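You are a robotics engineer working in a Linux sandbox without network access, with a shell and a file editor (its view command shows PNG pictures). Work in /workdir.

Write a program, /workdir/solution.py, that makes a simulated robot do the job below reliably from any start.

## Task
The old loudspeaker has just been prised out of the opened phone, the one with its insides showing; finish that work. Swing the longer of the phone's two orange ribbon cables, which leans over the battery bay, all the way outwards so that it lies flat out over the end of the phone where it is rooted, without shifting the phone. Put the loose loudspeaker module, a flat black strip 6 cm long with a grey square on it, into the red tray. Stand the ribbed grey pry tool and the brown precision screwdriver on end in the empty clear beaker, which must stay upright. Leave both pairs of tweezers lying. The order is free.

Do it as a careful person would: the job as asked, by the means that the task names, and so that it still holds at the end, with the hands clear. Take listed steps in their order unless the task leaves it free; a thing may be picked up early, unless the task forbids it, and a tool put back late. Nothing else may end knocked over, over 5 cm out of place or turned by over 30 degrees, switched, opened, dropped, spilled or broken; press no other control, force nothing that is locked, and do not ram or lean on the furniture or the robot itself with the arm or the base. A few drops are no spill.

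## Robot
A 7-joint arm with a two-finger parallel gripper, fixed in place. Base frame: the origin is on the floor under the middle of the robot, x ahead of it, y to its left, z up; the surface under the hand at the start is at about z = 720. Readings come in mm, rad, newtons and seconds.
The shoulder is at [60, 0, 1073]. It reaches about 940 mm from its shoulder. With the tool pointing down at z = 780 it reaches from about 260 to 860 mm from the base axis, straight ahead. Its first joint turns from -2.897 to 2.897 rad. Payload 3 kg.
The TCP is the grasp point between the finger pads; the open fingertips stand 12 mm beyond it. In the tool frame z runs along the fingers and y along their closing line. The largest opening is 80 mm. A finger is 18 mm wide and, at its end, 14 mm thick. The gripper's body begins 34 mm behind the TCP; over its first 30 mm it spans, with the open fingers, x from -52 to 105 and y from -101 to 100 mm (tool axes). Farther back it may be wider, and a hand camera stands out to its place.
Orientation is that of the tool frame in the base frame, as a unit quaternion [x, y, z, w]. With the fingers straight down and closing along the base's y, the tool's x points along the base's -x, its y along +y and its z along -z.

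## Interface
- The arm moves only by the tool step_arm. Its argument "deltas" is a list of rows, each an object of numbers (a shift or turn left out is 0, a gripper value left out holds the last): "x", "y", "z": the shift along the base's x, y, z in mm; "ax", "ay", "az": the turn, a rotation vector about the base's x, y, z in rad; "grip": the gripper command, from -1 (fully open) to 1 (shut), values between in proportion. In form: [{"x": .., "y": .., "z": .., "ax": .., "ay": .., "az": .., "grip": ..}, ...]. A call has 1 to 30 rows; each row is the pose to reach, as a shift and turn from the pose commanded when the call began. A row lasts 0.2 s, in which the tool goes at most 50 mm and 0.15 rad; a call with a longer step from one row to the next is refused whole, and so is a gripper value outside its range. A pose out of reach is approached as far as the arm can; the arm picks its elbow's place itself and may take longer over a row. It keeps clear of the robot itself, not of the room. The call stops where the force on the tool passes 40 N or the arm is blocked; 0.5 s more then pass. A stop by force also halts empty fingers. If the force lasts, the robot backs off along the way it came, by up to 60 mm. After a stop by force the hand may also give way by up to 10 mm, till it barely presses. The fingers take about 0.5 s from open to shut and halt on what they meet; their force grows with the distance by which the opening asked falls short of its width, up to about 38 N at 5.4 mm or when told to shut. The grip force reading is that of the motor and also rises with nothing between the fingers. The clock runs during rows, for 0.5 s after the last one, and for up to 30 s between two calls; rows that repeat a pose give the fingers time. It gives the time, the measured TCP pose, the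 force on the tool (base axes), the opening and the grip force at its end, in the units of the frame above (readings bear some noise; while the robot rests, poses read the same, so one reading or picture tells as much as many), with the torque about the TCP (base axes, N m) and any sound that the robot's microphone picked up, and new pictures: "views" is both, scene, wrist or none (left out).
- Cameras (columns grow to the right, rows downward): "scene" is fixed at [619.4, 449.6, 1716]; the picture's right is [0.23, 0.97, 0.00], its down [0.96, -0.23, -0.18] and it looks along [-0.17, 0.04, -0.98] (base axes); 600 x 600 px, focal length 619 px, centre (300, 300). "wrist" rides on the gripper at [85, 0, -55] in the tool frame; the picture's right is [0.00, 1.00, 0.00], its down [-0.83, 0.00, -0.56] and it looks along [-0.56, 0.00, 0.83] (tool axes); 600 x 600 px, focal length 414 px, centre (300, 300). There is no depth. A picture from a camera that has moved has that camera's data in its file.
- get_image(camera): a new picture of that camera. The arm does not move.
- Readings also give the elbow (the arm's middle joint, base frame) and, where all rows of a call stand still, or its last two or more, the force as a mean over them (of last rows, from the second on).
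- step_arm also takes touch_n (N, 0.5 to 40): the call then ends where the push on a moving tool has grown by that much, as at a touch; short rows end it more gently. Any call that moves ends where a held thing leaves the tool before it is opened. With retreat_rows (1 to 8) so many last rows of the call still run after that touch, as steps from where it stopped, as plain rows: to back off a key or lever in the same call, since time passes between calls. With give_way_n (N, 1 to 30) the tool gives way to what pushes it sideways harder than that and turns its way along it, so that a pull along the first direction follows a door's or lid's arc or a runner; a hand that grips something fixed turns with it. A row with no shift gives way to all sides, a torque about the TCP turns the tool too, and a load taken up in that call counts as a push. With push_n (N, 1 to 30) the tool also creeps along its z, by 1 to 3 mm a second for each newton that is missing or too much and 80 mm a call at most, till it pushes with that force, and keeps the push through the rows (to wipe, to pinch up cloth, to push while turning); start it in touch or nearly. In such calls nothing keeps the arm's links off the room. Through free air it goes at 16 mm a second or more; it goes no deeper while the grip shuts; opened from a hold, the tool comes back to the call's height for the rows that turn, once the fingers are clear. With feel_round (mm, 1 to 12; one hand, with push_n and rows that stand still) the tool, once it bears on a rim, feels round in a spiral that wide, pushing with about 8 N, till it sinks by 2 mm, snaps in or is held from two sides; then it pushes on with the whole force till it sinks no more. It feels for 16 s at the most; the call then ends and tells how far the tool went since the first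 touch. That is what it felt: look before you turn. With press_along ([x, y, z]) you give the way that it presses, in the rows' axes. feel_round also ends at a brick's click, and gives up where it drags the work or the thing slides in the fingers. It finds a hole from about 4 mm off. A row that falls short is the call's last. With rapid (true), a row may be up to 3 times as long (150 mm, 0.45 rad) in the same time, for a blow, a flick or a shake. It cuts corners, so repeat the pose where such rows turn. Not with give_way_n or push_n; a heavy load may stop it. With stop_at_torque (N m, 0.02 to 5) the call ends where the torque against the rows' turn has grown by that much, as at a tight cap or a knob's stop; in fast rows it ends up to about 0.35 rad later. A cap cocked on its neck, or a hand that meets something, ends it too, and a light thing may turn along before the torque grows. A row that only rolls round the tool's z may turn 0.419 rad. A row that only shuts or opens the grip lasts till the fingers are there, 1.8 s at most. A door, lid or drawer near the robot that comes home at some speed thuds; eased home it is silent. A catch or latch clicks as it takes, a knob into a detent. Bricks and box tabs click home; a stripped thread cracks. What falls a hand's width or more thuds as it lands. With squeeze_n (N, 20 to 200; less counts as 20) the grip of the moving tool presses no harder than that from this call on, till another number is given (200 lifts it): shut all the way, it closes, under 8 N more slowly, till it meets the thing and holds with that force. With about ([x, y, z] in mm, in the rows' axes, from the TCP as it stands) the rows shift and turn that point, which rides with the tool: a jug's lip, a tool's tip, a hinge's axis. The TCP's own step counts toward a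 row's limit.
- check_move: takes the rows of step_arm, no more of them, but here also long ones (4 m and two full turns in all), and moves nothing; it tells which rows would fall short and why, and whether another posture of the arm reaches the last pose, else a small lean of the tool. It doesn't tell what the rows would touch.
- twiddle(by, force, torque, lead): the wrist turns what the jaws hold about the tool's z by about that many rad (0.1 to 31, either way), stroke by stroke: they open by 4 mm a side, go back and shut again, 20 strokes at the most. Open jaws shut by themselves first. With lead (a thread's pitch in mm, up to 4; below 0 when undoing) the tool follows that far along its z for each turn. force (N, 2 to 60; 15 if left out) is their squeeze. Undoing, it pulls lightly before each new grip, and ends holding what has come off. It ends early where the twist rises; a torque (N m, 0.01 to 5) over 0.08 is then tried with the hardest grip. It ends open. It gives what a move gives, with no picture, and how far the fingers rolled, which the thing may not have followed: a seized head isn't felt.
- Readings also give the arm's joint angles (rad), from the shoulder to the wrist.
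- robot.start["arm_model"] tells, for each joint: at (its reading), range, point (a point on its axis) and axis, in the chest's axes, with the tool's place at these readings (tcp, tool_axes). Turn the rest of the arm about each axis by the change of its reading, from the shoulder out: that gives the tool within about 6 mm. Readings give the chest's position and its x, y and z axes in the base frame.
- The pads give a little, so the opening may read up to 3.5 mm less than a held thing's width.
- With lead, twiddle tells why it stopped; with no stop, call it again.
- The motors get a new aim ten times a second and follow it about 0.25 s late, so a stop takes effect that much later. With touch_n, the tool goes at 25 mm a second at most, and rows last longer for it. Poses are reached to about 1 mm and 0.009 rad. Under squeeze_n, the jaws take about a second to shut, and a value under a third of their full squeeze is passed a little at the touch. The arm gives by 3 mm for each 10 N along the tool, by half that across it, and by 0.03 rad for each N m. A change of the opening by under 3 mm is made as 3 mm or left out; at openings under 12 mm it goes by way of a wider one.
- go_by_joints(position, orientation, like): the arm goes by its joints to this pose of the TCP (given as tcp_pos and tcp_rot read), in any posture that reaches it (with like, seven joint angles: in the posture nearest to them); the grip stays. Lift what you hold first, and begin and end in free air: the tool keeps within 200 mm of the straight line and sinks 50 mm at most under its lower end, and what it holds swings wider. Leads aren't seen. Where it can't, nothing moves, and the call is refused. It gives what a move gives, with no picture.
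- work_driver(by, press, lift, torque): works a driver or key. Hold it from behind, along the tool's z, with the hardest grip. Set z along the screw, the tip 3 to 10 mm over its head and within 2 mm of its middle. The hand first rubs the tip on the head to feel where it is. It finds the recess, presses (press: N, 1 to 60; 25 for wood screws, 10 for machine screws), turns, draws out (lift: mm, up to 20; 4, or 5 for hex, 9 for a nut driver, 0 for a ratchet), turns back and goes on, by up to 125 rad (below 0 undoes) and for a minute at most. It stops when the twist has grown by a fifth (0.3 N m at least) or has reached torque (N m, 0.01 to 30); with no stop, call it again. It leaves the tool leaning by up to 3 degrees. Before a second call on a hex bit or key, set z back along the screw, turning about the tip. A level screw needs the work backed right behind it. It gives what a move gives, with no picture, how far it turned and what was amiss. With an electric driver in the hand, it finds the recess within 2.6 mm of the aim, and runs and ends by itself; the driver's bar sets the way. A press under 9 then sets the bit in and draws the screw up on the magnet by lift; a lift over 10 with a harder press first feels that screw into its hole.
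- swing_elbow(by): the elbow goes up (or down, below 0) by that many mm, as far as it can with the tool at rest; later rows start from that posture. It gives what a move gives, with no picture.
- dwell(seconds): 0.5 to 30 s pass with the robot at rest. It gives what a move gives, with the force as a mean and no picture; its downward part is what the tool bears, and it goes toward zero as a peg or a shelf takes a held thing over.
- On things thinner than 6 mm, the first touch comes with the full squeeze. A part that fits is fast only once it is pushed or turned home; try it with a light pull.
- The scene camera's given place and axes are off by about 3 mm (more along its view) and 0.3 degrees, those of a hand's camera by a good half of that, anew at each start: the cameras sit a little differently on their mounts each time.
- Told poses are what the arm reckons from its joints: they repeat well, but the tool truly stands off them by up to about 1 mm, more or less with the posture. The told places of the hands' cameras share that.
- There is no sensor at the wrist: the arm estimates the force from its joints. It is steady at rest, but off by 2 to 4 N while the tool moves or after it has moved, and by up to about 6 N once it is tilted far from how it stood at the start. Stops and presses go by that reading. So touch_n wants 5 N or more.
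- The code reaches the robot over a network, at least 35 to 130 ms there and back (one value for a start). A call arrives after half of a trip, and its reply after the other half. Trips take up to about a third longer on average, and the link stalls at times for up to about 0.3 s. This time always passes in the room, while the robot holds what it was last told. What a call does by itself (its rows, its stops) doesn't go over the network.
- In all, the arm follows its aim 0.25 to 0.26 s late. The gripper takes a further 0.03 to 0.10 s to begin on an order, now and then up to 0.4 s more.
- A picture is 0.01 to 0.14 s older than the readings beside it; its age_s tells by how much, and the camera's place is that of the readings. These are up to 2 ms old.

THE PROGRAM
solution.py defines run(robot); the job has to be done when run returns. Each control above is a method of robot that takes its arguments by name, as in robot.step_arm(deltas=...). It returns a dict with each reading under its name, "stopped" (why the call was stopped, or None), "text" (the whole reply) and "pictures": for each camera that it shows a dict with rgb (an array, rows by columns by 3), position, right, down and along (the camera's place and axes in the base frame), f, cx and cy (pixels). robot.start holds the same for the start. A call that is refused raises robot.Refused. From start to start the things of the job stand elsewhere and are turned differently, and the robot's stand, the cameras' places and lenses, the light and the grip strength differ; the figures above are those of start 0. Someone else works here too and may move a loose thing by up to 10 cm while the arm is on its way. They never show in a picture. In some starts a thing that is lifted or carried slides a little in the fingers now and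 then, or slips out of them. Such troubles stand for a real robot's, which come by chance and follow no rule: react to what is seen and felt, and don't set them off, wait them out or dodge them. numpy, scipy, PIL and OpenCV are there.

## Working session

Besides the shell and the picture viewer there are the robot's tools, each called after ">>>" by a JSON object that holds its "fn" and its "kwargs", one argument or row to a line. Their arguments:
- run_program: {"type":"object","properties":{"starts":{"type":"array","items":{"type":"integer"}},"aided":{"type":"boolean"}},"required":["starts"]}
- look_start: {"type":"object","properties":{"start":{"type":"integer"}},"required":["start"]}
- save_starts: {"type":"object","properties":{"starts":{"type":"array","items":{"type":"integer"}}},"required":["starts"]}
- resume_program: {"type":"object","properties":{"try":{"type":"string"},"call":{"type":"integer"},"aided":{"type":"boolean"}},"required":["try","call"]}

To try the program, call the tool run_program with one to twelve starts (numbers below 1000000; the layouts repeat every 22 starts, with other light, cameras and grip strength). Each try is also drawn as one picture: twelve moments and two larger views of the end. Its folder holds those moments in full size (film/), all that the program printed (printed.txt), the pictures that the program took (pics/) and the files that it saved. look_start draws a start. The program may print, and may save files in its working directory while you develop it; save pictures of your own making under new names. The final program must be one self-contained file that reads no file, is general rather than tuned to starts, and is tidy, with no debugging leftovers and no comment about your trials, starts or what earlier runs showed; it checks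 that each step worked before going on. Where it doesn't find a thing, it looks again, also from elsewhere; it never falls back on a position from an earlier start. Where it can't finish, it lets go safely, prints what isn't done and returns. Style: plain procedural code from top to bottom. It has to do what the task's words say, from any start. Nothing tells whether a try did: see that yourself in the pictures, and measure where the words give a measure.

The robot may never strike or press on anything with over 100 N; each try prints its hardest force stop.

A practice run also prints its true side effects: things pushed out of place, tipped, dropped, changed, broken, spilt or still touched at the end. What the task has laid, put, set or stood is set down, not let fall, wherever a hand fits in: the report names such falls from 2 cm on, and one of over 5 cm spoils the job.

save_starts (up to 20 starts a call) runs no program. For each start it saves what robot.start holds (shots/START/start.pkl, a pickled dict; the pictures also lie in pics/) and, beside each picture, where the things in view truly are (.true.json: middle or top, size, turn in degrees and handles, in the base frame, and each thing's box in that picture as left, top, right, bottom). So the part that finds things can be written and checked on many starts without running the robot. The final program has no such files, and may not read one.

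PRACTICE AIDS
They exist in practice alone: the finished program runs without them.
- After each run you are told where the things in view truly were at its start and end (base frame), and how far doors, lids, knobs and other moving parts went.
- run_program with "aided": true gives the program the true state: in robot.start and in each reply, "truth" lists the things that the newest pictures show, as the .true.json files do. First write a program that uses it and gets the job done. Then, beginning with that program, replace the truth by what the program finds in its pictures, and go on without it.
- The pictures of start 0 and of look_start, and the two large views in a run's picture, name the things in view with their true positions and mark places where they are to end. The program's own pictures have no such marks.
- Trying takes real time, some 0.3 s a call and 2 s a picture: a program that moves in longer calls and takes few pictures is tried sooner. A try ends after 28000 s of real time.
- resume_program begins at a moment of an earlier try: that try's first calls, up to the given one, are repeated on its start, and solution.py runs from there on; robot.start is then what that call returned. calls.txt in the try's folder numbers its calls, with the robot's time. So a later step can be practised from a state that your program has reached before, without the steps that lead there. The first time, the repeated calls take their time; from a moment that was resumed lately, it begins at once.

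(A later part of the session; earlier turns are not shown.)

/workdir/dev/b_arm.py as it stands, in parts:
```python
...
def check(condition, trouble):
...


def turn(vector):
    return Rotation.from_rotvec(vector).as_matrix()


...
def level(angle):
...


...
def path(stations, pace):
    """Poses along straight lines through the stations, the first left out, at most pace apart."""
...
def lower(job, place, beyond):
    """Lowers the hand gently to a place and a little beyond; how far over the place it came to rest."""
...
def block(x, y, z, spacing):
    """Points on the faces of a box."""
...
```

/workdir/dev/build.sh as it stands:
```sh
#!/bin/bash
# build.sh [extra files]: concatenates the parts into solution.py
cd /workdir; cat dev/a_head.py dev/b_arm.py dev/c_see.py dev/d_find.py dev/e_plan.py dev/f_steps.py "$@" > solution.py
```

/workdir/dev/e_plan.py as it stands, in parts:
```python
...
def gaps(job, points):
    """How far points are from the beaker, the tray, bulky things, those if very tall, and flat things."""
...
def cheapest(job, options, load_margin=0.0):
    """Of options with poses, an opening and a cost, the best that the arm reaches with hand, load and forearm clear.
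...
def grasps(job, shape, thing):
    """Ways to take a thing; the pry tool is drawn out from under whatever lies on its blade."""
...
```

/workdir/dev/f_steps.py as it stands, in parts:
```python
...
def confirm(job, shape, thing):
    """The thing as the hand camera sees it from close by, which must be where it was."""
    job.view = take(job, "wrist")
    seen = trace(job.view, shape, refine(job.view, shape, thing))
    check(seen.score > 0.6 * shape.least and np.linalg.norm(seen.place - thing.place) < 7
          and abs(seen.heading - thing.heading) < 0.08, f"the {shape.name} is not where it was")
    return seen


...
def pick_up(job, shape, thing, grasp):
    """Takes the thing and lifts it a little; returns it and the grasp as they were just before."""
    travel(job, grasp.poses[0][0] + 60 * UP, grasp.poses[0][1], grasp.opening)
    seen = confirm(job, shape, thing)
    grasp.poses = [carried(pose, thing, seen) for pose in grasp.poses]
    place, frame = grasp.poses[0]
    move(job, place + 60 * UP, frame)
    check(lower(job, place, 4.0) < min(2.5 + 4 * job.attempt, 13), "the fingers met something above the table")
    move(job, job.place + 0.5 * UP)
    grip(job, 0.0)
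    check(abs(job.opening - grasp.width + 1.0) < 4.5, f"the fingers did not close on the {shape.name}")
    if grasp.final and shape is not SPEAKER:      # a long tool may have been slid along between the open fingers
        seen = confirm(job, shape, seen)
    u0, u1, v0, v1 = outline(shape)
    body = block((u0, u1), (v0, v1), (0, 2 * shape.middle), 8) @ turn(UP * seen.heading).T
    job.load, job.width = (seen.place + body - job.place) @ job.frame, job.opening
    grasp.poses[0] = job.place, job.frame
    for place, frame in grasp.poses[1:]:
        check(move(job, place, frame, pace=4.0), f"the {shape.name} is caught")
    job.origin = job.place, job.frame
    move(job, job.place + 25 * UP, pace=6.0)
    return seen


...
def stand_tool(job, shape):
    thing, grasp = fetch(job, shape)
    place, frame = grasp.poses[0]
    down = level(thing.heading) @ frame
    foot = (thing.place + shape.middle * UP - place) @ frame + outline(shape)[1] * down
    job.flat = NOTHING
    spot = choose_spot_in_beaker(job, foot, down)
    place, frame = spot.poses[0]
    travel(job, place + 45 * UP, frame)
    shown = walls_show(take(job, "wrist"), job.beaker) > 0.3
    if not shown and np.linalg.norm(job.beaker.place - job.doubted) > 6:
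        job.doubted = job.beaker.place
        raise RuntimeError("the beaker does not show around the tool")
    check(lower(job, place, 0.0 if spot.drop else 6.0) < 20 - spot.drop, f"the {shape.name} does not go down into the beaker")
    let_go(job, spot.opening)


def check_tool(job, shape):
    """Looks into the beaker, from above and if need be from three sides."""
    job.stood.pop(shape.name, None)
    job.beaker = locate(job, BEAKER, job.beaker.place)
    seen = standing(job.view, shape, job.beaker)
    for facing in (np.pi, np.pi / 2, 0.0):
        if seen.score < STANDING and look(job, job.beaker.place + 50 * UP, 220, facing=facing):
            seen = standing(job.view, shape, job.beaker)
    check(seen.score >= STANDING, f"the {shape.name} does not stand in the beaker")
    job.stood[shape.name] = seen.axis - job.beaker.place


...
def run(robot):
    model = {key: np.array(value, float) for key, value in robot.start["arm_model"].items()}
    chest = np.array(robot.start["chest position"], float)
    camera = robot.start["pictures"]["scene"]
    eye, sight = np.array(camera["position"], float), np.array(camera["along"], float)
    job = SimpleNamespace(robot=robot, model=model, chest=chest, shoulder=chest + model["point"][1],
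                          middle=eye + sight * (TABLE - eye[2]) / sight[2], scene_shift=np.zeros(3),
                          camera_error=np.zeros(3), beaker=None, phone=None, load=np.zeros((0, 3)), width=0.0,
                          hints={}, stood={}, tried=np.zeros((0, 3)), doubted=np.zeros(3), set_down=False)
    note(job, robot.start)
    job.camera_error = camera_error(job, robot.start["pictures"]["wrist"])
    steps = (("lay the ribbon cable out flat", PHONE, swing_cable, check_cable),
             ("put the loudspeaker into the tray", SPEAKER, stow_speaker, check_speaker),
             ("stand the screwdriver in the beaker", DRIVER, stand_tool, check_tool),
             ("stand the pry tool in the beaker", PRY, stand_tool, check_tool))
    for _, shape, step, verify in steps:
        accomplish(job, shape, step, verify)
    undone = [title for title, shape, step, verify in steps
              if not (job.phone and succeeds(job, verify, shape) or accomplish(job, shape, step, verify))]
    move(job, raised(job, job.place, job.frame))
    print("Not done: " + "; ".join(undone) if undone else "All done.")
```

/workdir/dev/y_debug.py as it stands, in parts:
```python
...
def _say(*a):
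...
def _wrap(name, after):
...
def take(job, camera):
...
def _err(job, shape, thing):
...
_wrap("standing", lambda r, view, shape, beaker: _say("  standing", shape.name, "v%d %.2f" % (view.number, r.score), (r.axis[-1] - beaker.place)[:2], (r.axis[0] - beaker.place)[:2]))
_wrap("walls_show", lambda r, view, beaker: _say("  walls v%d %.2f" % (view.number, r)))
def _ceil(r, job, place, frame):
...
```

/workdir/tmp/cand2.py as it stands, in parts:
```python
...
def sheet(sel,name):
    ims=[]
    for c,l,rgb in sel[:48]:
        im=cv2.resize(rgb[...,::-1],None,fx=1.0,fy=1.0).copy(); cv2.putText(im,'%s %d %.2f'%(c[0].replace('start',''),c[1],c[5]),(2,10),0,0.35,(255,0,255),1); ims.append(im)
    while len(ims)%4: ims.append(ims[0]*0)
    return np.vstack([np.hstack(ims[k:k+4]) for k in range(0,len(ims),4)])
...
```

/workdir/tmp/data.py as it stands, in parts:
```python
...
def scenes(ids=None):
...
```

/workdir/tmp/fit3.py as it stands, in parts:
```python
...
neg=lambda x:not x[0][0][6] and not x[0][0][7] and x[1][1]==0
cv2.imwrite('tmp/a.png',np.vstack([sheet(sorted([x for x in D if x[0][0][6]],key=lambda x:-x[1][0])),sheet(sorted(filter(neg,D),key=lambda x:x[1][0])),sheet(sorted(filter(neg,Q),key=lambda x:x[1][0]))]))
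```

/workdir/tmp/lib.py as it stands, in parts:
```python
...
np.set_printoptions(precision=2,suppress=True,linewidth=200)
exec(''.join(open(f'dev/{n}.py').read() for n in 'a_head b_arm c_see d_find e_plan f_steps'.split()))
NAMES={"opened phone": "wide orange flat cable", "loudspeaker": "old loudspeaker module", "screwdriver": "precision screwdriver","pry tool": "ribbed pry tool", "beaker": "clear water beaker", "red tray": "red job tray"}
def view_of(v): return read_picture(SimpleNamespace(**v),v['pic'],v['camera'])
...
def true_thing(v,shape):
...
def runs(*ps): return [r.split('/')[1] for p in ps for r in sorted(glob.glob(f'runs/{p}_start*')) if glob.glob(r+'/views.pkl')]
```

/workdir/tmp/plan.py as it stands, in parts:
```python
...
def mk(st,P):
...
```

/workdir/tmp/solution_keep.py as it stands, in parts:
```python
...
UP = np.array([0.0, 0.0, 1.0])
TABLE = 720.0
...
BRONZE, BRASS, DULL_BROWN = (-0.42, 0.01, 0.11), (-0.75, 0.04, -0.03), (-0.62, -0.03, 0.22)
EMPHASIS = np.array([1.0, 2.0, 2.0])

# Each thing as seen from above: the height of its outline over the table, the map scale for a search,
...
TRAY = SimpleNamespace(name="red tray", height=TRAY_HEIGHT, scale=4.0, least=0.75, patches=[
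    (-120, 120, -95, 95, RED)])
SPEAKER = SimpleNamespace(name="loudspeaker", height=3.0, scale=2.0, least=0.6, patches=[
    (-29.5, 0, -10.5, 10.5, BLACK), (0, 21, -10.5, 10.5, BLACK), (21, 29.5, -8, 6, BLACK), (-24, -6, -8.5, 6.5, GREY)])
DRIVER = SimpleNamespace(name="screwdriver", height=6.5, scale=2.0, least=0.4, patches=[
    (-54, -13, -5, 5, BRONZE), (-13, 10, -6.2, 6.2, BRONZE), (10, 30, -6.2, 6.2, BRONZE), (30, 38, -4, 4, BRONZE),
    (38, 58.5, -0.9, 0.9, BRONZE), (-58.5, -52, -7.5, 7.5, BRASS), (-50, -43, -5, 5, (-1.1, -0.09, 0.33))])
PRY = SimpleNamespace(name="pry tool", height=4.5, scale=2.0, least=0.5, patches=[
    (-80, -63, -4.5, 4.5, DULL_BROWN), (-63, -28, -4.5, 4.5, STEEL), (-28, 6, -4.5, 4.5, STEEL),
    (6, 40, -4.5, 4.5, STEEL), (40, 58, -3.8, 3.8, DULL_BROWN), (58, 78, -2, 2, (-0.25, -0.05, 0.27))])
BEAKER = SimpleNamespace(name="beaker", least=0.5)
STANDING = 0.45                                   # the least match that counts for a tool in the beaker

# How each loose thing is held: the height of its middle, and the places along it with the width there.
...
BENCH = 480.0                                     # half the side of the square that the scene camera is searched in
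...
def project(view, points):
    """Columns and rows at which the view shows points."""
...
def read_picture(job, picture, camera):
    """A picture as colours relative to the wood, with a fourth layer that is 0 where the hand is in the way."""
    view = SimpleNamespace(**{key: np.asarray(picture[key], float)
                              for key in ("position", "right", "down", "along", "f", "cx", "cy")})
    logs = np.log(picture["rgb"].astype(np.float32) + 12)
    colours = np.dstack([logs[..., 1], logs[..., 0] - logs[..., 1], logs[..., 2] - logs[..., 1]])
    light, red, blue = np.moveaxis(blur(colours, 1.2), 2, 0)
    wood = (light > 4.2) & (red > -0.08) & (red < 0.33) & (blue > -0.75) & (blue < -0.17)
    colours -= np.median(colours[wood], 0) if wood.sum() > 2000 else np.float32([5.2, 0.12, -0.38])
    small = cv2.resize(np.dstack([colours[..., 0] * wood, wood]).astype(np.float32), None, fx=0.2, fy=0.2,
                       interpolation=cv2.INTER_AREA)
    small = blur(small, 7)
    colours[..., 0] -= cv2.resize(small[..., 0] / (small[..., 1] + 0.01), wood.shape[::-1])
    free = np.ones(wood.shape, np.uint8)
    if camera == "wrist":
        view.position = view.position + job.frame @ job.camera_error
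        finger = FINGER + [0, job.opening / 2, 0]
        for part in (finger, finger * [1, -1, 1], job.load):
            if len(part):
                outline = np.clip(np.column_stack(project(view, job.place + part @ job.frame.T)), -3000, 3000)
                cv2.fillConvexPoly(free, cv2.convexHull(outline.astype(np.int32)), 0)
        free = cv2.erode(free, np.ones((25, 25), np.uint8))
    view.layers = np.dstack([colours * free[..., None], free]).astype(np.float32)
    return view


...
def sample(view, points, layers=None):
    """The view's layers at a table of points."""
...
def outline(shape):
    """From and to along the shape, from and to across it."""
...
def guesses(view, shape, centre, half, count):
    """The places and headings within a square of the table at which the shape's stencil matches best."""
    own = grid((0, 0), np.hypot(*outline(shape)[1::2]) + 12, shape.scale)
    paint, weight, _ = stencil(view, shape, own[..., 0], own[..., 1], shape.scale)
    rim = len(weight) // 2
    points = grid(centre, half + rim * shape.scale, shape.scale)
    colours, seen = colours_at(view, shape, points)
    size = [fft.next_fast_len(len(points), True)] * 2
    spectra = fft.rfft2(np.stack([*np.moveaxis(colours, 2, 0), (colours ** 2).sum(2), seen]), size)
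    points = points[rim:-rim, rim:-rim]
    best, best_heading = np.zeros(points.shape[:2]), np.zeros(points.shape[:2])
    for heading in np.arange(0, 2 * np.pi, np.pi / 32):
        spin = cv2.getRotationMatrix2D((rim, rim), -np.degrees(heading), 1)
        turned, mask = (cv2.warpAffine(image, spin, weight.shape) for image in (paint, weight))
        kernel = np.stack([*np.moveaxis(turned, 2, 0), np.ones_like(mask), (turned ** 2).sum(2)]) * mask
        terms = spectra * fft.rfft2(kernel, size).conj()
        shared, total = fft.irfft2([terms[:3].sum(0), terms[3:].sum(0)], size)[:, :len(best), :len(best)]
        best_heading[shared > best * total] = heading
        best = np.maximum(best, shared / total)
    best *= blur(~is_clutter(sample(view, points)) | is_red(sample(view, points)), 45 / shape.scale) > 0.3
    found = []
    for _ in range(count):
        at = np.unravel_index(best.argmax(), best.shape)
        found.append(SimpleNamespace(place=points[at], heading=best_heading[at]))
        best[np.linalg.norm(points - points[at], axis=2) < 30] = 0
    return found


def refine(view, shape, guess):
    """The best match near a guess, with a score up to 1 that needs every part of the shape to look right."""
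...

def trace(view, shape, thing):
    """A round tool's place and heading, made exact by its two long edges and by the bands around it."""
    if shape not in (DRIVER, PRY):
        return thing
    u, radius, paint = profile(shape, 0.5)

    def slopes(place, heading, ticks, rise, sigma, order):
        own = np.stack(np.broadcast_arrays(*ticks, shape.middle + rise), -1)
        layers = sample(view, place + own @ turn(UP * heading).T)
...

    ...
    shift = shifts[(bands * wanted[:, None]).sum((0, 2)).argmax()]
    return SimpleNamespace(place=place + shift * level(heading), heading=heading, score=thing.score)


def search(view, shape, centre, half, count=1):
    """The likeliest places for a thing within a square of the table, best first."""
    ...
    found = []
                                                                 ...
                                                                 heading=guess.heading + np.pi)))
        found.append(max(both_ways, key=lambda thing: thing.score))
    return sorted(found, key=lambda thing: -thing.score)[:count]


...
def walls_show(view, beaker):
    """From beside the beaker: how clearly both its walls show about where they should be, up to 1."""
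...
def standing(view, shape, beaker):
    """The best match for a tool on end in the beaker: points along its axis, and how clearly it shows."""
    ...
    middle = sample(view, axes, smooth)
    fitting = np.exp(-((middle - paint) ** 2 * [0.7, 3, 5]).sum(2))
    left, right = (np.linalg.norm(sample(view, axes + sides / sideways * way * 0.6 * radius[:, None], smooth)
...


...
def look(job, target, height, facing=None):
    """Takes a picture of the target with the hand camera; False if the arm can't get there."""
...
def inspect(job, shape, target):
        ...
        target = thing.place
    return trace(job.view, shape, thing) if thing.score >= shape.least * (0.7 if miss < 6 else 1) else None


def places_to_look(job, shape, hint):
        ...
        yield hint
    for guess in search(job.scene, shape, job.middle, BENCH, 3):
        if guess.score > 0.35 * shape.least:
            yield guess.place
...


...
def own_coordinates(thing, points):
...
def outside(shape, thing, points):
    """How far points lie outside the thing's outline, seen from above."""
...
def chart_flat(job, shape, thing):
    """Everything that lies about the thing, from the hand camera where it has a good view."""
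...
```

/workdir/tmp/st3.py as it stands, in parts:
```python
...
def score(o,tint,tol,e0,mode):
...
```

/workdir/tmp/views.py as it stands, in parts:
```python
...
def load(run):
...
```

```bash
cd /workdir && rm tmp/stdata.pkl && python3 - <<'E'
import re
def sub(f,a,b):
    s=open(f).read(); assert s.count(a)==1,(f,a,s.count(a)); open(f,'w').write(s.replace(a,b))
H,B,C,D,E_,F=[f'dev/{n}.py' for n in 'a_head b_arm c_see d_find e_plan f_steps'.split()]
sub(H,'''EMPHASIS = np.array([1.0, 2.0, 2.0])''','''EMPHASIS = np.array([1.0, 2.0, 2.0])
TINT = np.array([0.0, 0.03, -0.09])               # of what is seen through the beaker's wall''')
sub(H,'''height=6.5, scale=2.0, least=0.4,''','''height=6.5, scale=2.0, least=0.25,''')
sub(H,'''height=4.5, scale=2.0, least=0.5,''','''height=4.5, scale=2.0, least=0.25,''')
sub(H,'''STANDING = 0.45                                   # the least match that counts for a tool in the beaker
''','')
sub(C,'''def trace(view, shape, thing):
    """A round tool's place and heading, made exact by its two long edges and by the bands around it."""
    if shape not in (DRIVER, PRY):
        return thing
''','''def soundness(view, shape, thing):
    """From 0 to 1: whether each long part of a round tool that is in view has its own colour and two edges."""
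    marks = [1.0]
    for u0, u1, _, radius, colour in shape.patches:
        across = np.arange(-radius - 4, radius + 4.1, 0.25)
        own = np.stack(np.broadcast_arrays(np.linspace(u0 + 3, u1 - 3, 24)[:, None], across, shape.middle), -1)
        cuts = sample(view, thing.place + own @ turn(UP * thing.heading).T)
        cuts = cuts[(cuts[..., 3] > 0.99).all(1), :, :3]
        if u1 - u0 > 10 and radius > 3 and len(cuts) >= 8:
            cut = np.median(cuts, 0)
            miss = np.median(cut[np.abs(across) < radius / 2], 0) - colour
            steps = np.linalg.norm((cut[6:] - cut[:-6]) * EMPHASIS, axis=1)
            marks += [2 - np.linalg.norm((miss - (0.15, 0, 0)) / (0.6, 0.054, 0.096)),
                      10 * min(steps[:24].max(), steps[-24:].max()) - 0.5]
    return max(0.0, min(marks))


def trace(view, shape, thing):
    """A round tool as its long edges and bands place it in a close view; a look-alike loses its score."""
    if shape not in (DRIVER, PRY) or view.camera != "wrist":
        return thing
''')
sub(C,'''    return SimpleNamespace(place=place + shift * level(heading), heading=heading, score=thing.score)
''','''    traced = SimpleNamespace(place=place + shift * level(heading), heading=heading)
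    traced.sound = soundness(view, shape, traced)
    traced.score = thing.score * max(traced.sound, 0.2)
    return traced
''')
sub(C,'''    view = SimpleNamespace(**{key: np.asarray(picture[key], float)
                              for key in ("position", "right", "down", "along", "f", "cx", "cy")})''','''    view = SimpleNamespace(camera=camera, **{key: np.asarray(picture[key], float)
                                             for key in ("position", "right", "down", "along", "f", "cx", "cy")})''')
sub(C,'''    found = []
    for guess in guesses(view, shape, centre, half, 1 if shape is TRAY else 2 + int(half / 80)):''','''    found = []
    for guess in guesses(view, shape, centre, half, 1 if shape is TRAY else 4 + int(half / 60)):''')
sub(C,'''        found.append(max(both_ways, key=lambda thing: thing.score))
    return sorted(found, key=lambda thing: -thing.score)[:count]
''','''        found.append(trace(view, shape, max(both_ways, key=lambda thing: thing.score)))
    found.sort(key=lambda thing: -thing.score)
    return [thing for k, thing in enumerate(found)
            if all(np.linalg.norm(thing.place - better.place) > 30 for better in found[:k])][:count]
''')
sub(C,'''    fitting = np.exp(-((middle - paint) ** 2 * [0.7, 3, 5]).sum(2))''','''    fitting = np.exp(-((middle - paint - TINT * EMPHASIS) ** 2 * [0.7, 3, 5]).sum(2))''')
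sub(D,'''    return trace(job.view, shape, thing) if thing.score >= shape.least * (0.7 if miss < 6 else 1) else None''','''    return thing if thing.score >= shape.least * (0.8 if miss < 6 else 1) else None''')
sub(D,'''    for guess in search(job.scene, shape, job.middle, BENCH, 3):
        if guess.score > 0.35 * shape.least:''','''    for guess in search(job.scene, shape, job.middle, BENCH, 5):
        if guess.score > 0.15:''')
sub(B,'''def turn(vector):''','''def doubt(job, condition, place, trouble):
    """A check by a faint sign, which yields once the thing has been found at the same place again."""
    if not condition and all(np.linalg.norm(place - earlier) > 6 for earlier in job.doubted):
        job.doubted.append(place)
        raise RuntimeError(trouble)


def turn(vector):''')
sub(F,'''    if grasp.final and shape is not SPEAKER:      # a long tool may have been slid along between the open fingers
        seen = confirm(job, shape, seen)
''','''    if shape is not SPEAKER:                      # a long tool may have been slid along between the open fingers
        doubt(job, trace(take(job, "wrist"), shape, seen).sound > 0.5, seen.place, f"the {shape.name} has shifted")
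''')
sub(F,'''    shown = walls_show(take(job, "wrist"), job.beaker) > 0.3
    if not shown and np.linalg.norm(job.beaker.place - job.doubted) > 6:
        job.doubted = job.beaker.place
        raise RuntimeError("the beaker does not show around the tool")
    check(lower(job, place, 0.0 if spot.drop else 6.0) < 20 - spot.drop,''','''    doubt(job, walls_show(take(job, "wrist"), job.beaker) > 0.3, job.beaker.place, "the beaker does not show around the tool")
    check(lower(job, place, 0.0 if spot.drop else 6.0) < 12,''')
sub(F,'''    seen = standing(job.view, shape, job.beaker)
    for facing in (np.pi, np.pi / 2, 0.0):
        if seen.score < STANDING and look(job, job.beaker.place + 50 * UP, 220, facing=facing):
            seen = standing(job.view, shape, job.beaker)
    check(seen.score >= STANDING, f"the {shape.name} does not stand in the beaker")
    job.stood[shape.name] = seen.axis - job.beaker.place
''','''    for facing in (None, np.pi, np.pi / 2, 0.0):
        if facing is None or look(job, job.beaker.place + 50 * UP, 220, facing=facing):
            seen = standing(job.view, shape, job.beaker)
            if seen.score > (0.45 if facing is None else 0.55):
                job.stood[shape.name] = seen.axis - job.beaker.place
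                return
    raise RuntimeError(f"the {shape.name} does not stand in the beaker")
''')
sub(F,'doubted=np.zeros(3)','doubted=[]')
E
cat tmp/plan.py
```

```text
import sys,time; sys.path.insert(0,'tmp'); sys.path.insert(0,'.')
from data import *
import solution as S, cv2
from types import SimpleNamespace as NS
np.set_printoptions(precision=0,suppress=True,linewidth=200)
def th(P,k): return NS(place=P[k][0]*[1,1,0]+[0,0,720],heading=P[k][1])
def mk(st,P):
    model={k:np.array(v,float) for k,v in st['arm_model'].items()}; chest=np.array(st['chest position'],float)
    v=S.read_picture(None,st['pictures']['scene'],'scene'); c=v.position+v.along*(S.TABLE-v.position[2])/v.along[2]
    job=NS(model=model,chest=chest,shoulder=chest+model['point'][1],middle=c,load=np.zeros((0,3)),width=0,tried=np.zeros((0,3)),stood={},scene=v,view=v)
    S.note(job,st)
    sp=S.search(v,S.SPEAKER,th(P,'speaker').place,25)[0]; v.position=v.position+th(P,'speaker').place-sp.place
    job.beaker=th(P,'beaker'); job.tray=th(P,'tray'); job.phone=th(P,'phone'); job.bulky=S.chart_bulky(job)
    return job
def desc(o,t):
    p,f=o.poses[0]; a=S.level(t.heading)
    return 'c%.1f o%.0f u%.0f fw%.2f roll%.2f cam%+d %s g%s'%(o.total,o.opening,(p-t.place)@a,np.arcsin(f[:,2]@a),f[2,1],np.sign(f[:,0]@a+1e-2),'F' if o.final else 'relay',np.minimum(o.least,99)[[0,1,2,4]])
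def G(job,shape,t,d):
    o=S.grasps(job,shape,t)
    for x in o: x.cost+=0 if x.final else d
    return S.cheapest(job,o)
def setload(job,shape,t,g):
    u0,u1,v0,v1=S.outline(shape); body=S.block((u0,u1),(v0,v1),(0,2*shape.middle),8)@S.turn(S.UP*t.heading).T
    job.load=(t.place+body-g.poses[0][0])@g.poses[0][1]
if __name__=='__main__':
  for s,st,P in scenes(eval(sys.argv[1])):
    t0=time.time(); job=mk(st,P); out=[]
    C=S.cheapest; last=[None]
    def ch(*a,**k): last[0]=C(*a,**k); return last[0]
    S.cheapest=ch
    try:
        ph=th(P,'phone'); job.flat=S.chart_flat(job,S.PHONE,ph); S.choose_sweep(job,ph); o=last[0]
        out.append('cable c%.1f %s g%s'%(o.total,np.round(o.hand,1).tolist(),np.minimum(o.least,99)[[0,1,2,4]]))
    except RuntimeError as e: out.append('cable FAIL')
    taken=np.zeros((0,3)); gone=[]
    for k,shape in (('speaker',S.SPEAKER),('driver',S.DRIVER),('pry',S.PRY)):
      try:
        t=th(P,k); job.load=np.zeros((0,3)); job.flat=S.chart_flat(job,shape,t)
        pts=S.grid(t.place,390,1.5); m=job.flat.field<0
        for sh,tt in gone: m&=S.outside(sh,tt,pts)>(4 if sh is S.SPEAKER else 1.5)
        job.flat=S.chart(m,pts); gone.append((shape,t))
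        g=G(job,shape,t,3); out.append(k[:3]+' '+desc(g,t)); setload(job,shape,t,g)
        if not g.final:
            o=S.choose_free_spot(job,shape,t,g); d=S.turn_between(g.poses[0][1],o.poses[0][1])[2]
            out.append('  spot c%.1f d%s tw%.1f'%(o.total,S.own_coordinates(th(P,'pry'),o.place)[:2],d))
            t=NS(place=o.place,heading=t.heading+d); job.load=np.zeros((0,3)); g=G(job,shape,t,7); out.append('  '+desc(g,t)); setload(job,shape,t,g)
        job.flat=S.NOTHING
        if k=='speaker': o=S.choose_spot_in_tray(job,t,g); out.append('tray c%.1f g%.0f'%(o.total,o.least[1]))
        else:
            p,f=g.poses[0]; down=S.level(t.heading)@f; foot=(t.place+shape.middle*S.UP-p)@f+S.outline(shape)[1]*down
            o=S.choose_spot_in_beaker(job,foot,down); a=-(o.poses[0][1]@down); a[2]=0; job.stood[k]=np.outer(np.arange(-12,33,4),a/np.linalg.norm(a))
            out.append('in c%.1f drop%d tilt%.2f g%.0f'%(o.total,o.drop,np.arccos(-o.poses[0][1][2,2]),o.least[0]))
      except RuntimeError as e: out.append(k+' FAIL')
    S.cheapest=C
    print(s,' | '.join(out),'%.0fs'%(time.time()-t0),flush=True)
```

```bash
cd /workdir && cat > tmp/reg.py <<'E'
from lib import *
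import re,time
Q=[0,2,10,50,90,100]; G={}
for r in runs(*sys.argv[1:]):
    V=load(r); L=open(f'runs/{r}/log.txt').read()
    for n,i,x,y in re.findall(r'search (screwdriver|pry tool) v(\d+) wrist [\d.]+ \[ *([-\d.]+) +([-\d.]+) *\]',L):
        shape=PRY if n[0]=='p' else DRIVER; v=V[int(i)]; view=view_of(v); t=true_thing(v,shape)
        c=view.position+view.along*(view.position[2]-TABLE)/-view.along[2]
        c=np.array([float(x),float(y),TABLE])
        F=search(view,shape,c,130,3)
        ok=lambda f:t is not None and t.z<735 and np.linalg.norm(f.place-t.place)<30 and abs(np.cos(f.heading-t.heading))>0.95
        good=[f for f in F if ok(f)]; bad=[f for f in F if not ok(f)]
        if t is not None and t.z<735 and np.linalg.norm(t.place-c)<45:
            s=good[0].score if good else 0; G.setdefault(n+' true',[]).append(s)
            if s<0.35 or np.cos(good[0].heading-t.heading)<0: print(r,i,n,'%.2f'%s,good and '%.2f %.0f'%(good[0].sound,np.cos(good[0].heading-t.heading)))
        if bad:
            G.setdefault(n+' false',[]).append(bad[0].score)
            if bad[0].score>0.17: print(r,i,n,'FALSE %.2f %.2f'%(bad[0].score,bad[0].sound),t and own_coordinates(t,bad[0].place))
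    for v in V:
        if v['camera']!='wrist' or len(v['load']) or v['place'][2]>TABLE+100: continue
        for shape in (PRY,DRIVER):
            t=true_thing(v,shape)
            if t is None or t.z>735: continue
            o=own_coordinates(t,v['place'])
            if abs(o[1])>6 or abs(o[0])>70 or abs(level(t.heading)@v['frame'][:,1])>0.15: continue
            view=view_of(v); t.score=1
            if v['place'][2]>TABLE+30:
                f=trace(view,shape,refine(view,shape,t)); G.setdefault(shape.name+' hover',[]).append(f.score); G.setdefault(shape.name+' hover sound',[]).append(f.sound)
            else:
                for s in (0,30,50,70): G.setdefault(shape.name+' grip %d'%s,[]).append(trace(view,shape,SimpleNamespace(place=t.place+s*level(t.heading),heading=t.heading,score=1)).sound)
for k,g in sorted(G.items()): print(k,len(g),np.percentile(g,Q))
E
time python3 tmp/reg.py 010 011 012 015
```

```text
010_start4 11 screwdriver FALSE 0.17 0.52 [105.47 -37.41   0.  ]
011_start10 13 screwdriver FALSE 0.34 1.00 [169.96  49.47   0.  ]
012_start12 24 screwdriver FALSE 0.21 1.00 [-52.1 -62.6   0. ]
012_start21 13 screwdriver FALSE 0.18 1.00 [ 49.25 -91.95   0.  ]
012_start5 26 pry tool 0.78 1.00 -1
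012_start9 25 screwdriver FALSE 0.24 1.00 [ 48.8  117.53   0.  ]
015_start22 13 screwdriver FALSE 0.18 0.98 [  65.01 -100.85    0.  ]
015_start24 32 pry tool FALSE 0.52 1.00 [-81.39 122.51   0.  ]
015_start24 34 pry tool FALSE 0.52 1.00 [-83.01 123.71   0.  ]
015_start24 37 pry tool FALSE 0.42 0.87 [-82.45 118.12   0.  ]
015_start24 43 pry tool FALSE 0.42 0.78 [-73.81 113.11   0.  ]
015_start26 70 pry tool 0.62 1.00 -1
015_start28 25 screwdriver FALSE 0.21 1.00 [-117.77  -55.92    0.  ]
pry tool false 62 [0.01 0.01 0.03 0.07 0.1  0.52]
pry tool grip 0 9 [1. 1. 1. 1. 1. 1.]
pry tool grip 30 9 [0. 0. 0. 0. 0. 0.]
pry tool grip 50 9 [0. 0. 0. 0. 0. 0.]
pry tool grip 70 9 [0. 0. 0. 0. 0. 0.]
pry tool hover 67 [0.09 0.39 0.47 0.73 0.8  0.87]
pry tool hover sound 67 [0. 1. 1. 1. 1. 1.]
pry tool true 75 [0.47 0.54 0.66 0.77 0.82 0.87]
screwdriver false 81 [0.   0.03 0.05 0.07 0.16 0.34]
screwdriver grip 0 17 [1. 1. 1. 1. 1. 1.]
screwdriver grip 30 17 [0.   0.   0.   0.11 0.79 0.82]
screwdriver grip 50 17 [0.   0.   0.   0.   0.09 0.71]
screwdriver grip 70 17 [0.   0.   0.   0.   0.21 0.48]
screwdriver hover 81 [0.08 0.29 0.43 0.6  0.65 0.71]
screwdriver hover sound 81 [0.13 0.57 1.   1.   1.   1.  ]
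screwdriver true 81 [0.35 0.42 0.51 0.57 0.64 0.72]
real	3m48.862s
user	3m46.285s
sys	0m2.248s
```

```bash
cd /workdir && cat > tmp/reg2.py <<'E'
from lib import *
ims=[]
def draw(v,view,shape,f,txt):
    im=v['pic']['rgb'][...,::-1].copy()
    for u0,u1,v0,v1,_ in shape.patches:
        p=f.place+np.array([[u0,v0,shape.middle],[u1,v0,shape.middle],[u1,v1,shape.middle],[u0,v1,shape.middle]])@turn(UP*f.heading).T
        cv2.polylines(im,[np.column_stack(project(view,p)).astype(np.int32)],True,(255,0,255),1)
    cv2.putText(im,txt,(5,20),0,0.7,(255,0,255),2); ims.append(cv2.resize(im,(400,400),interpolation=cv2.INTER_AREA))
for r in runs('010','011','012','015'):
    V=load(r)
    for i,v in enumerate(V):
        if (r,i) in (('011_start10',13),('012_start9',25),('012_start12',24),('012_start5',26)):
            shape=PRY if r=='012_start5' else DRIVER; view=view_of(v); t=true_thing(v,shape); f=search(view,shape,t.place,130,2)[0 if shape is PRY else 1]; draw(v,view,shape,f,'%s %d %.2f'%(r,i,f.score))
        if v['camera']!='wrist' or len(v['load']) or not TABLE+30<v['place'][2]<TABLE+100: continue
        for shape in (PRY,DRIVER):
            t=true_thing(v,shape)
            if t is None or t.z>735: continue
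            o=own_coordinates(t,v['place'])
            if abs(o[1])>6 or abs(o[0])>70 or abs(level(t.heading)@v['frame'][:,1])>0.15: continue
            view=view_of(v); f=trace(view,shape,refine(view,shape,t))
            if f.sound<0.9: draw(v,view,shape,f,'%s %d sound %.2f'%(r,i,f.sound))
while len(ims)%4: ims.append(ims[0]*0)
cv2.imwrite('tmp/a.png',np.vstack([np.hstack(ims[k:k+4]) for k in range(0,len(ims),4)]))
E
python3 tmp/reg2.py
```

```text
(no output)
```

View /workdir/tmp/a.png

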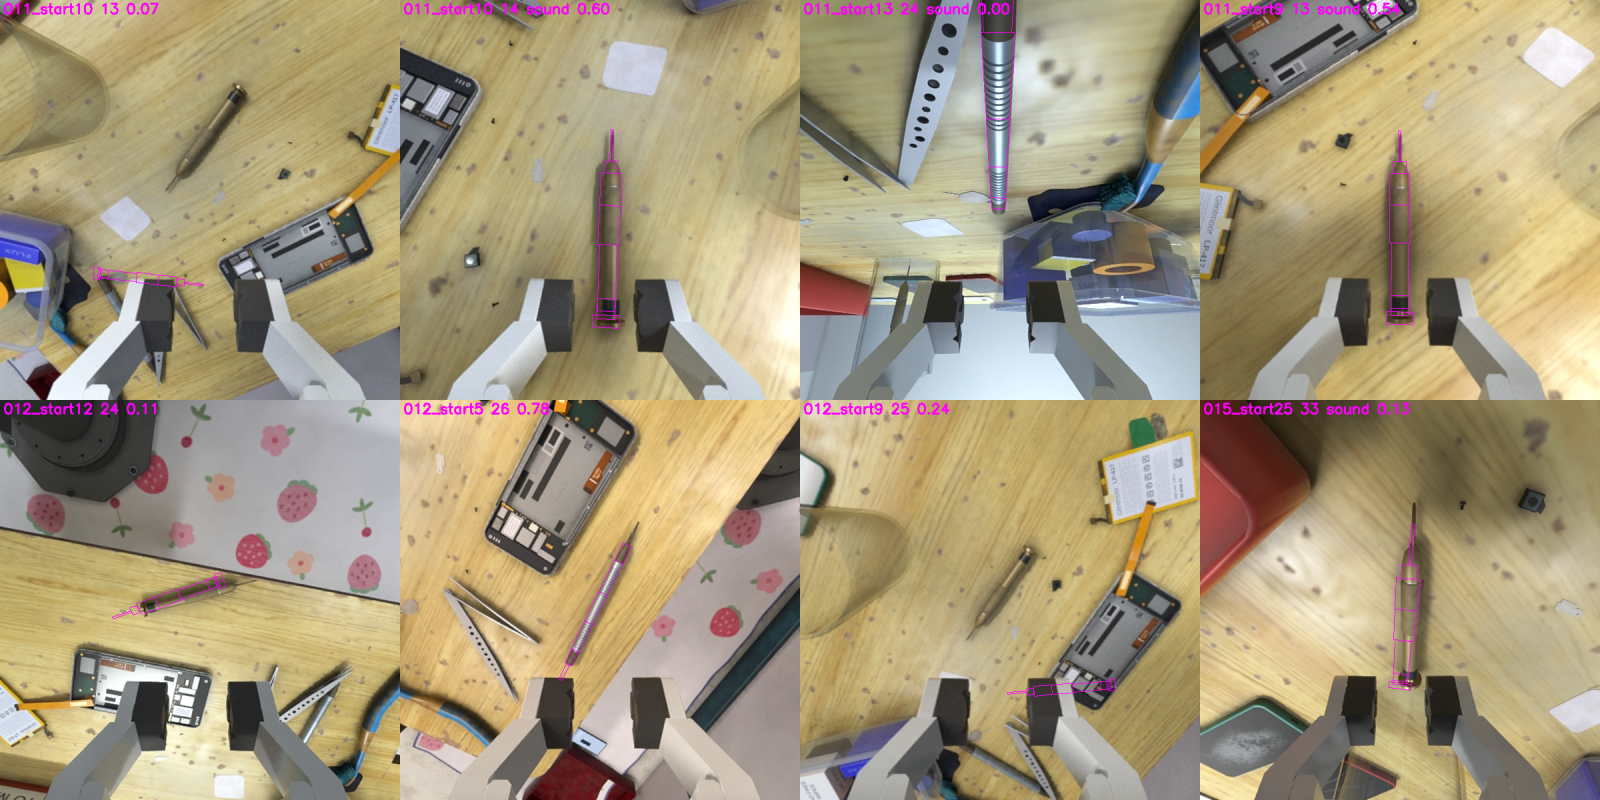

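```bash
cd /workdir && cat > tmp/ed.py <<'E'
def sub(f,a,b):
    s=open(f).read(); assert s.count(a)==1,(f,a,s.count(a)); open(f,'w').write(s.replace(a,b))
H,B,C,D,E,F=[f'/workdir/dev/{n}.py' for n in 'a_head b_arm c_see d_find e_plan f_steps'.split()]
Y='/workdir/dev/y_debug.py'
E
python3 - <<'E'
import sys; sys.path.insert(0,'/workdir/tmp')
from ed import *
s=open(C).read(); a=s.index('def soundness'); b=s.index('def trace')
s=s[:a]+'''def soundness(view, shape, thing):
    """From 0 to 1: whether each long part of a round tool shows, with its own colour and between two edges."""
    marks, hidden = [1.0], 0
    for u0, u1, _, radius, colour in shape.patches:
        if u1 - u0 < 10 or radius < 3:
            continue
        across = np.arange(-radius - 4, radius + 4.1, 0.25)
        own = np.stack(np.broadcast_arrays(np.linspace(u0 + 3, u1 - 3, 24)[:, None], across, shape.middle), -1)
        cuts = sample(view, thing.place + own @ turn(UP * thing.heading).T)
        cuts = cuts[(cuts[..., 3] > 0.99).all(1), :, :3]
        if len(cuts) < 8:
            hidden += 1
            continue
        cut = np.median(cuts, 0)
        miss = np.median(cut[np.abs(across) < radius / 2], 0) - colour
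        steps = np.linalg.norm((cut[6:] - cut[:-6]) * EMPHASIS, axis=1)
        marks += [2 - np.linalg.norm((miss - (0.15, 0, 0)) / (0.6, 0.054, 0.096)),
                  10 * min(steps[:24].max(), steps[-24:].max()) - 0.5]
    return max(0.0, min(*marks, 0.75 ** hidden))


'''+s[b:]
open(C,'w').write(s)
sub(C,'''    """A round tool as its long edges and bands place it in a close view; a look-alike loses its score."""
    if shape not in (DRIVER, PRY) or view.camera != "wrist":
        return thing
''','''    """A round tool's place and heading, made exact by its two long edges and by the bands around it."""
''')
sub(C,'''    traced = SimpleNamespace(place=place + shift * level(heading), heading=heading)
    traced.sound = soundness(view, shape, traced)
    traced.score = thing.score * max(traced.sound, 0.2)
    return traced
''','''    return SimpleNamespace(place=place + shift * level(heading), heading=heading, score=thing.score)
''')
sub(C,'''        found.append(trace(view, shape, max(both_ways, key=lambda thing: thing.score)))
''','''        thing = max(both_ways, key=lambda thing: thing.score)
        if shape in TOOLS and view.camera == "wrist":         # close by, the tweezers can be told from the tools
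            thing = trace(view, shape, thing)
            thing.score *= max(soundness(view, shape, thing), 0.2)
        found.append(thing)
''')
sub(H,'''BEAKER = SimpleNamespace(name="beaker", least=0.5)
''','''BEAKER = SimpleNamespace(name="beaker", least=0.5)
TOOLS = (DRIVER, PRY)
''')
sub(H,'''height=6.5, scale=2.0, least=0.25,''','''height=6.5, scale=2.0, least=0.3,''')
sub(H,'''height=4.5, scale=2.0, least=0.25,''','''height=4.5, scale=2.0, least=0.35,''')
sub(F,'''    seen = trace(job.view, shape, refine(job.view, shape, thing))
''','''    seen = refine(job.view, shape, thing)
    if shape in TOOLS:
        seen = trace(job.view, shape, seen)
''')
sub(F,'''    if shape is not SPEAKER:                      # a long tool may have been slid along between the open fingers
        doubt(job, trace(take(job, "wrist"), shape, seen).sound > 0.5, seen.place, f"the {shape.name} has shifted")
''','''    if shape in TOOLS:                            # it may have been slid along between the open fingers
        view = take(job, "wrist")
        doubt(job, soundness(view, shape, trace(view, shape, seen)) > 0.3, seen.place, f"the {shape.name} has shifted")
''')
sub(Y,'''_wrap("walls_show"''','''_wrap("doubt", lambda r, job, ok, place, trouble: ok or _say("  doubt yields", trouble))
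_sound = soundness
def soundness(view, shape, thing):
    r = _sound(view, shape, thing)
    if _J[0].opening < 14 and _J[0].place[2] < TABLE + 35: _say("  sound", shape.name, "v%d %.2f" % (view.number, r), _err(_J[0], shape, thing))
    return r
_wrap("walls_show"''')
E
cat > tmp/room.py <<'E'
from plan import *
rng=np.random.default_rng(1); tot={}
for s,st,P in scenes(eval(sys.argv[1])):
    job=mk(st,P); out=[]
    for k,shape in (('speaker',S.SPEAKER),('driver',S.DRIVER),('pry',S.PRY)):
        n=0
        while n<4:
            a=rng.uniform(0,6.28); t=NS(place=job.beaker.place+rng.uniform(45,150)*S.level(a),heading=rng.uniform(0,6.28))
            u0,u1,v0,v1=S.outline(shape); body=t.place+S.block((u0,u1),(v0,v1),(0,0),5)@S.turn(S.UP*t.heading).T
            job.flat=S.NOTHING; g=S.gaps(job,body).min(0)
            if g[0]<-2 or g[2]<0 or S.outside(S.TRAY,job.tray,body).min()<0: continue
            n+=1; job.flat=S.chart_flat(job,shape,t); job.tried=np.zeros((0,3)); job.attempt=0
            o=S.grasps(job,shape,t)
            for x in o: x.cost+=-200+(0 if x.final else 3)
            b=S.cheapest(job,o); c=b.total+200; tot.setdefault(k,[]).append(c)
            out.append('%s %.0f'%(k[0],c)+(' [gap %.0f %s]'%(g[0],np.minimum(b.least,99)[[0,1,2,4]]) if c>15 else ''))
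    print(s,' '.join(out),flush=True)
for k,c in tot.items(): print(k,len(c),[(np.array(c)>x).sum() for x in (15,25,40)])
E
dev/build.sh && time python3 tmp/room.py "range(0,22,2)"
```

```text
0 s 0 s 28 [gap 8 [-2. 29. 16.  7.]] s 10 s 121 [gap 55 [50. 70. 43. -9.]] d 28 [gap -2 [-2. 74. 32.  6.]] d 49 [gap 30 [-0. -3. 97. -6.]] d 42 [gap 11 [  5.  99. -12.   7.]] d 12 p 113 [gap 6 [62. 40. 11. -6.]] p 124 [gap 65 [-2. 99. 45. 25.]] p 1 p 24 [gap 55 [-1. 14. 52. 15.]]
2 s 46 [gap 61 [-2. 99. 11. 13.]] s 16 [gap 69 [12.  7. 99. -8.]] s 0 s 65 [gap 42 [-2. 94.  9. 13.]] d 26 [gap 37 [-2. 16. 86.  1.]] d 37 [gap 32 [-2. 98.  9. -6.]] d 5 d 27 [gap 28 [-2. 99.  4. 10.]] p 27 [gap 25 [-2. 71. 79.  8.]] p 1 p 114 [gap 66 [34. 49. 99. -6.]] p 3
4 s 23 [gap 41 [56.  7. -5. -5.]] s 7 s 21 [gap 20 [-1. 58. 14.  2.]] s 53 [gap 17 [-3. 65. -7. -7.]] d 16 [gap 6 [16. -4. 16. 14.]] d 7 d 3 d 32 [gap 12 [-3. 16.  2.  6.]] p 34 [gap 34 [-2. 99. -2. 28.]] p 69 [gap 70 [ -2.  47. -10.  -9.]] p 6 p 4
6 s 8 s 5 s 15 [gap 33 [29. -3. 99. 18.]] s 144 [gap 27 [-2. 23.  4. -7.]] d 32 [gap 17 [-2.  5. 44. 38.]] d 5 d 14 d 5 p 154 [gap 15 [-2. 51. -6. -3.]] p 6 p 40 [gap -2 [ 9. 69. -9. -6.]] p 32 [gap 78 [-2.  2. 35. -0.]]
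8 s 119 [gap 76 [10. 99. 83. -9.]] s 1 s 29 [gap 2 [-2. 27. 70.  1.]] s 7 d 22 [gap 0 [-2. 74. 14. 11.]] d 0 d 25 [gap 3 [-3. 45. 89.  9.]] d 0 p 33 [gap 82 [-2. 19. 99. -4.]] p 20 [gap 85 [-2. 41. 99. 27.]] p 0 p 0
10 s 45 [gap 39 [-2. 99. -8. 17.]] s 9 s 17 [gap 1 [ 1. 80. 99.  2.]] s 42 [gap 57 [-1. 99. 98. -9.]] d 27 [gap 36 [-2. 99. 79.  4.]] d 21 [gap 39 [-2. 66. 87. 10.]] d 25 [gap 56 [-1. 87. 99. -1.]] d 24 [gap -2 [-2. 99.  4.  2.]] p 1 p 3 p 0 p 0
12 s 42 [gap 51 [-1. 99. -9.  2.]] s 11 s 6 s 119 [gap 82 [ 1. 99. -2. 34.]] d 29 [gap 4 [-2. 59.  5.  8.]] d 25 [gap 14 [ 6. -4. 28. 22.]] d 26 [gap 21 [-2. 99.  7. 13.]] d 27 [gap 45 [-2. 99. 15. 34.]] p 4 p 30 [gap -1 [-1. 20. -2. 20.]] p 26 [gap 46 [-2. 99. 14. 34.]] p 33 [gap 26 [-2. 99. -2. 25.]]
14 s 32 [gap 60 [16. -3. 45. -9.]] s 41 [gap 38 [-1. 99. -7. -3.]] s 28 [gap 2 [ 7. -3. 91. -4.]] s 0 d 9 d 26 [gap 23 [-2. 86.  9.  9.]] d 27 [gap 35 [-2. 86.  6. 18.]] d 21 [gap 44 [18. -4. 99. 24.]] p 21 [gap 29 [13. -4. 99.  9.]] p 28 [gap 41 [-2. 95.  5.  9.]] p 26 [gap 30 [-2. 80. 48.  8.]] p 3
16 s 0 s 28 [gap 16 [-2. 41. 42.  1.]] s 1 s 2 d 3 d 24 [gap 43 [-2. 99.  4.  2.]] d 3 d 0 p 120 [gap 76 [ 2. 91. 25. -4.]] p 3 p 3 p 9
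18 s 101 [gap 21 [12. 99. 28. 16.]] s 100 [gap 23 [10. 36. 99. 13.]] s 105 [gap 25 [11. 76. 51.  2.]] s 115 [gap 10 [ 2. 81. 32.  2.]] d 5 d 106 [gap 85 [14. 51. 87. -2.]] d 21 [gap 40 [19. -4. 99.  6.]] d 110 [gap 15 [ 6. 99.  1. 16.]] p 117 [gap 24 [ 5. 99. -4. 26.]] p 9 p 103 [gap 5 [10.  9. 99.  2.]] p 13
20 s 105 [gap 21 [37. 99. 99.  1.]] s 81 [gap 37 [-2. 99.  2. -5.]] s 27 [gap 47 [-2. 99.  8.  3.]] s 100 [gap 79 [ 9. 99. 73. 17.]] d 7 d 5 d 102 [gap 73 [15. 99. 99. 20.]] d 103 [gap 52 [49. 99. 99.  8.]] p 28 [gap 10 [-2. 99. 20.  3.]] p 46 [gap -2 [-3. 99. -8. 23.]] p 104 [gap 23 [17. 99.  5. 15.]] p 6
speaker 44 [np.int64(29), np.int64(24), np.int64(18)]
driver 44 [np.int64(28), np.int64(20), np.int64(6)]
pry 44 [np.int64(24), np.int64(21), np.int64(10)]
real	4m31.609s
user	4m26.067s
sys	0m5.227s
```

```bash
cd /workdir && diff <(tail -40 runs/013_start12/solution.py) <(tail -40 runs/012_start12/solution.py) | head -30; grep -n "slipp\|STOP\|grip\|speaker" runs/011_start9/log.txt | head -20 | cut -c1-160; sed -n 28,50p runs/011_start9/calls.txt | cut -c1-120
```

```text
1c1,29
< import numpy as np, cv2
---
>         if n in job.truth:
>             t = job.truth[n]; now = (t["centre"], t.get("yaw"), t.get("tilt"), t.get("now"))
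>             if n in _last and (np.abs(np.subtract(now[0], _last[n][0])).max() > 2.5): _say("    truth", n, now, t.get("foot_top_z"))
>             if n not in _last or np.abs(np.subtract(now[0], _last[n][0])).max() > 2.5: _last[n] = now
>     view = read_picture(job, pic, camera)
>     view.number = len(_views)
>     _views.append(dict(camera=camera, pic=pic, truth=r.get("truth"), place=job.place, frame=job.frame, opening=job.opening, load=job.load, camera_error=job.camera_error, clock=job.reply["clock"]))
>     return view
> def _err(job, shape, thing):
>     t = job.truth.get(_NAMES[shape.name])
>     if not t or shape is PHONE: return ""
>     c = np.array(t["centre"]) - (5 * level(np.radians(t["yaw"] + 180)) if shape is DRIVER else 0)
>     return "err %s" % own_coordinates(thing, c)[:2]
> def _search(r, view, shape, centre, half, count=1):
>     _say("  search", shape.name, "v%d" % view.number, "scene" if half > 400 else "wrist", " ".join("%.2f" % t.score for t in r), r[0].place[:2], "%.0f" % np.degrees(r[0].heading), _err(_J[0], shape, r[0]))
> _wrap("search", _search)
> _wrap("confirm", lambda r, job, shape, thing: _say("  confirm", shape.name, "v%d %.2f" % (job.view.number, r.score), own_coordinates(thing, r.place)[:2], "%.3f" % (r.heading - thing.heading), _err(job, shape, r)))
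> _wrap("cheapest", lambda r, job, *a, **k: _say("  plan %.1f" % r.total, np.minimum(r.least, 99), "z", np.round(r.poses[0][1][:, 2] * 100).astype(int), "roll %.2f" % r.poses[0][1][2, 1], r.poses[0][0],
>       {k: np.round(np.array(v, float), 2).tolist() for k, v in vars(r).items() if k in ("final", "drop", "hand", "opening")}))
> _wrap("lower", lambda r, job, place, beyond: _say("  lower %.1f" % r, "touch" if job.reply["stopped"] else "free", job.reply["ft_force"]))
> _wrap("grip", lambda r, job, opening: _say("  grip", opening, "->", job.opening, job.reply["grasp_force"]))
> _wrap("cable_angle", lambda r, job, shape: _say("  cable %.1f" % r, "v%d" % (len(_views) - 1), job.truth.get("wide orange flat cable", {}).get("now")))
> _wrap("standing", lambda r, view, shape, beaker: _say("  standing", shape.name, "v%d %.2f" % (view.number, r.score), (r.axis[-1] - beaker.place)[:2], (r.axis[0] - beaker.place)[:2]))
> _wrap("walls_show", lambda r, view, beaker: _say("  walls v%d %.2f" % (view.number, r)))
> _wrap("choose_ceiling", lambda r, *a: _say("  ceiling %d" % (r - TABLE)))
> for _n in ("survey", "swing_cable", "stow_speaker", "stand_tool", "put_back", "free_hand", "check_cable", "check_speaker", "check_tool"):
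>     _wrap(_n, lambda r, *a, _n=_n: _say(_n, "done", "cpu %.0f" % _tm.process_time()))
18:   63   search loudspeaker v5 scene 0.77 0.38 0.35 [661.8  44. ] 315 err [0.1 1.6]
19:   78   search loudspeaker v6 wrist 0.92 [662.3  45.3] 315 err [0.7 0.3]
21:   90   confirm loudspeaker v7 0.66 [ 0. -1.] 0.002 err [0.6 1.3]
23:   98   grip 0.0 -> 19.8 30.7
24:  105   STOP stopped in row 14: the held thing left the tool; the commanded pose is now the measured one [ 697.1 -265.4  973.6] 0.0 [1.3, -0.6, -0.3]
25:  105   ! stow_speaker it slipped out of the fingers
26:  106   grip 22.0 -> 22.0 0.1
28:  110     truth old loudspeaker module ([705.0, -331.0, 726.0], -176.0, 0, None) [724.0, 727.0]
30:  110   search loudspeaker v8 wrist 0.92 [ 702.9 -331.8] 275 err [-0.7  2.2]
31:  110 check_speaker done cpu 30
41:  150   grip 0.0 -> 8.6 31.1
44:  170   grip 21.6 -> 21.5 0.0
50:  200   grip 0.0 -> 8.9 31.2
57:  221   grip 20.0 -> 19.9 0.1
72:  274   grip 0.0 -> 7.8 30.3
75:  297   grip 20.8 -> 20.7 0.0
81:  322   grip 0.0 -> 8.0 31.5
88:  346   grip 20.0 -> 19.9 0.0
98:  362   search loudspeaker v32 wrist 0.92 [ 702.9 -330.6] 274 err [0.6 2. ]
99:  362 check_speaker done cpu 73
28 97.1 s step_arm
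29 98.3 s step_arm
30 99.9 s step_arm
31 101.7 s step_arm
32 105.2 s step_arm
33 106.4 s step_arm
34 108.0 s step_arm
35 109.6 s step_arm
36 109.7 s get_image
37 116.4 s step_arm
38 116.5 s get_image
39 131.5 s step_arm
40 131.6 s get_image
41 136.2 s step_arm
42 141.8 s step_arm
43 141.9 s get_image
44 142.8 s step_arm
45 145.7 s step_arm
46 148.3 s step_arm
47 149.1 s step_arm
48 150.3 s step_arm
49 151.9 s step_arm
50 154.6 s step_arm
```

```bash
cd /workdir && cat > tmp/mkresume.py <<'E'
# mkresume.py START "shape names to do" -> dev/z_resume.py (practice only)
import sys,pickle,numpy as np
st=pickle.load(open(f'/workdir/shots/{sys.argv[1]}/start.pkl','rb'))
m={k:np.array(v).tolist() for k,v in st['arm_model'].items()}
open('/workdir/dev/z_resume.py','w').write(f'''

_run2 = run; _acc = accomplish
def accomplish(job, shape, step, verify):
    return _acc(job, shape, step, verify) if shape.name in {sys.argv[2].split(',')!r} else True
class _R:
    def __init__(s, r): s.r = r
    def __getattr__(s, k): return getattr(s.r, k)
def run(robot):
    r = _R(robot)
    st = dict(robot.step_arm(deltas=[dict(grip=-1.0)] * 3))
    st["pictures"] = {{c: robot.get_image(camera=c)["pictures"][c] for c in ("scene", "wrist")}}
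    st["arm_model"] = {m!r}; st["chest position"] = {list(map(float,st['chest position']))!r}
    r.start = st
    _run2(r)
''')
E
python3 tmp/mkresume.py 9 loudspeaker && dev/build.sh dev/y_debug.py dev/z_resume.py && python3 -c "import solution"
```

```text
(no output)
```

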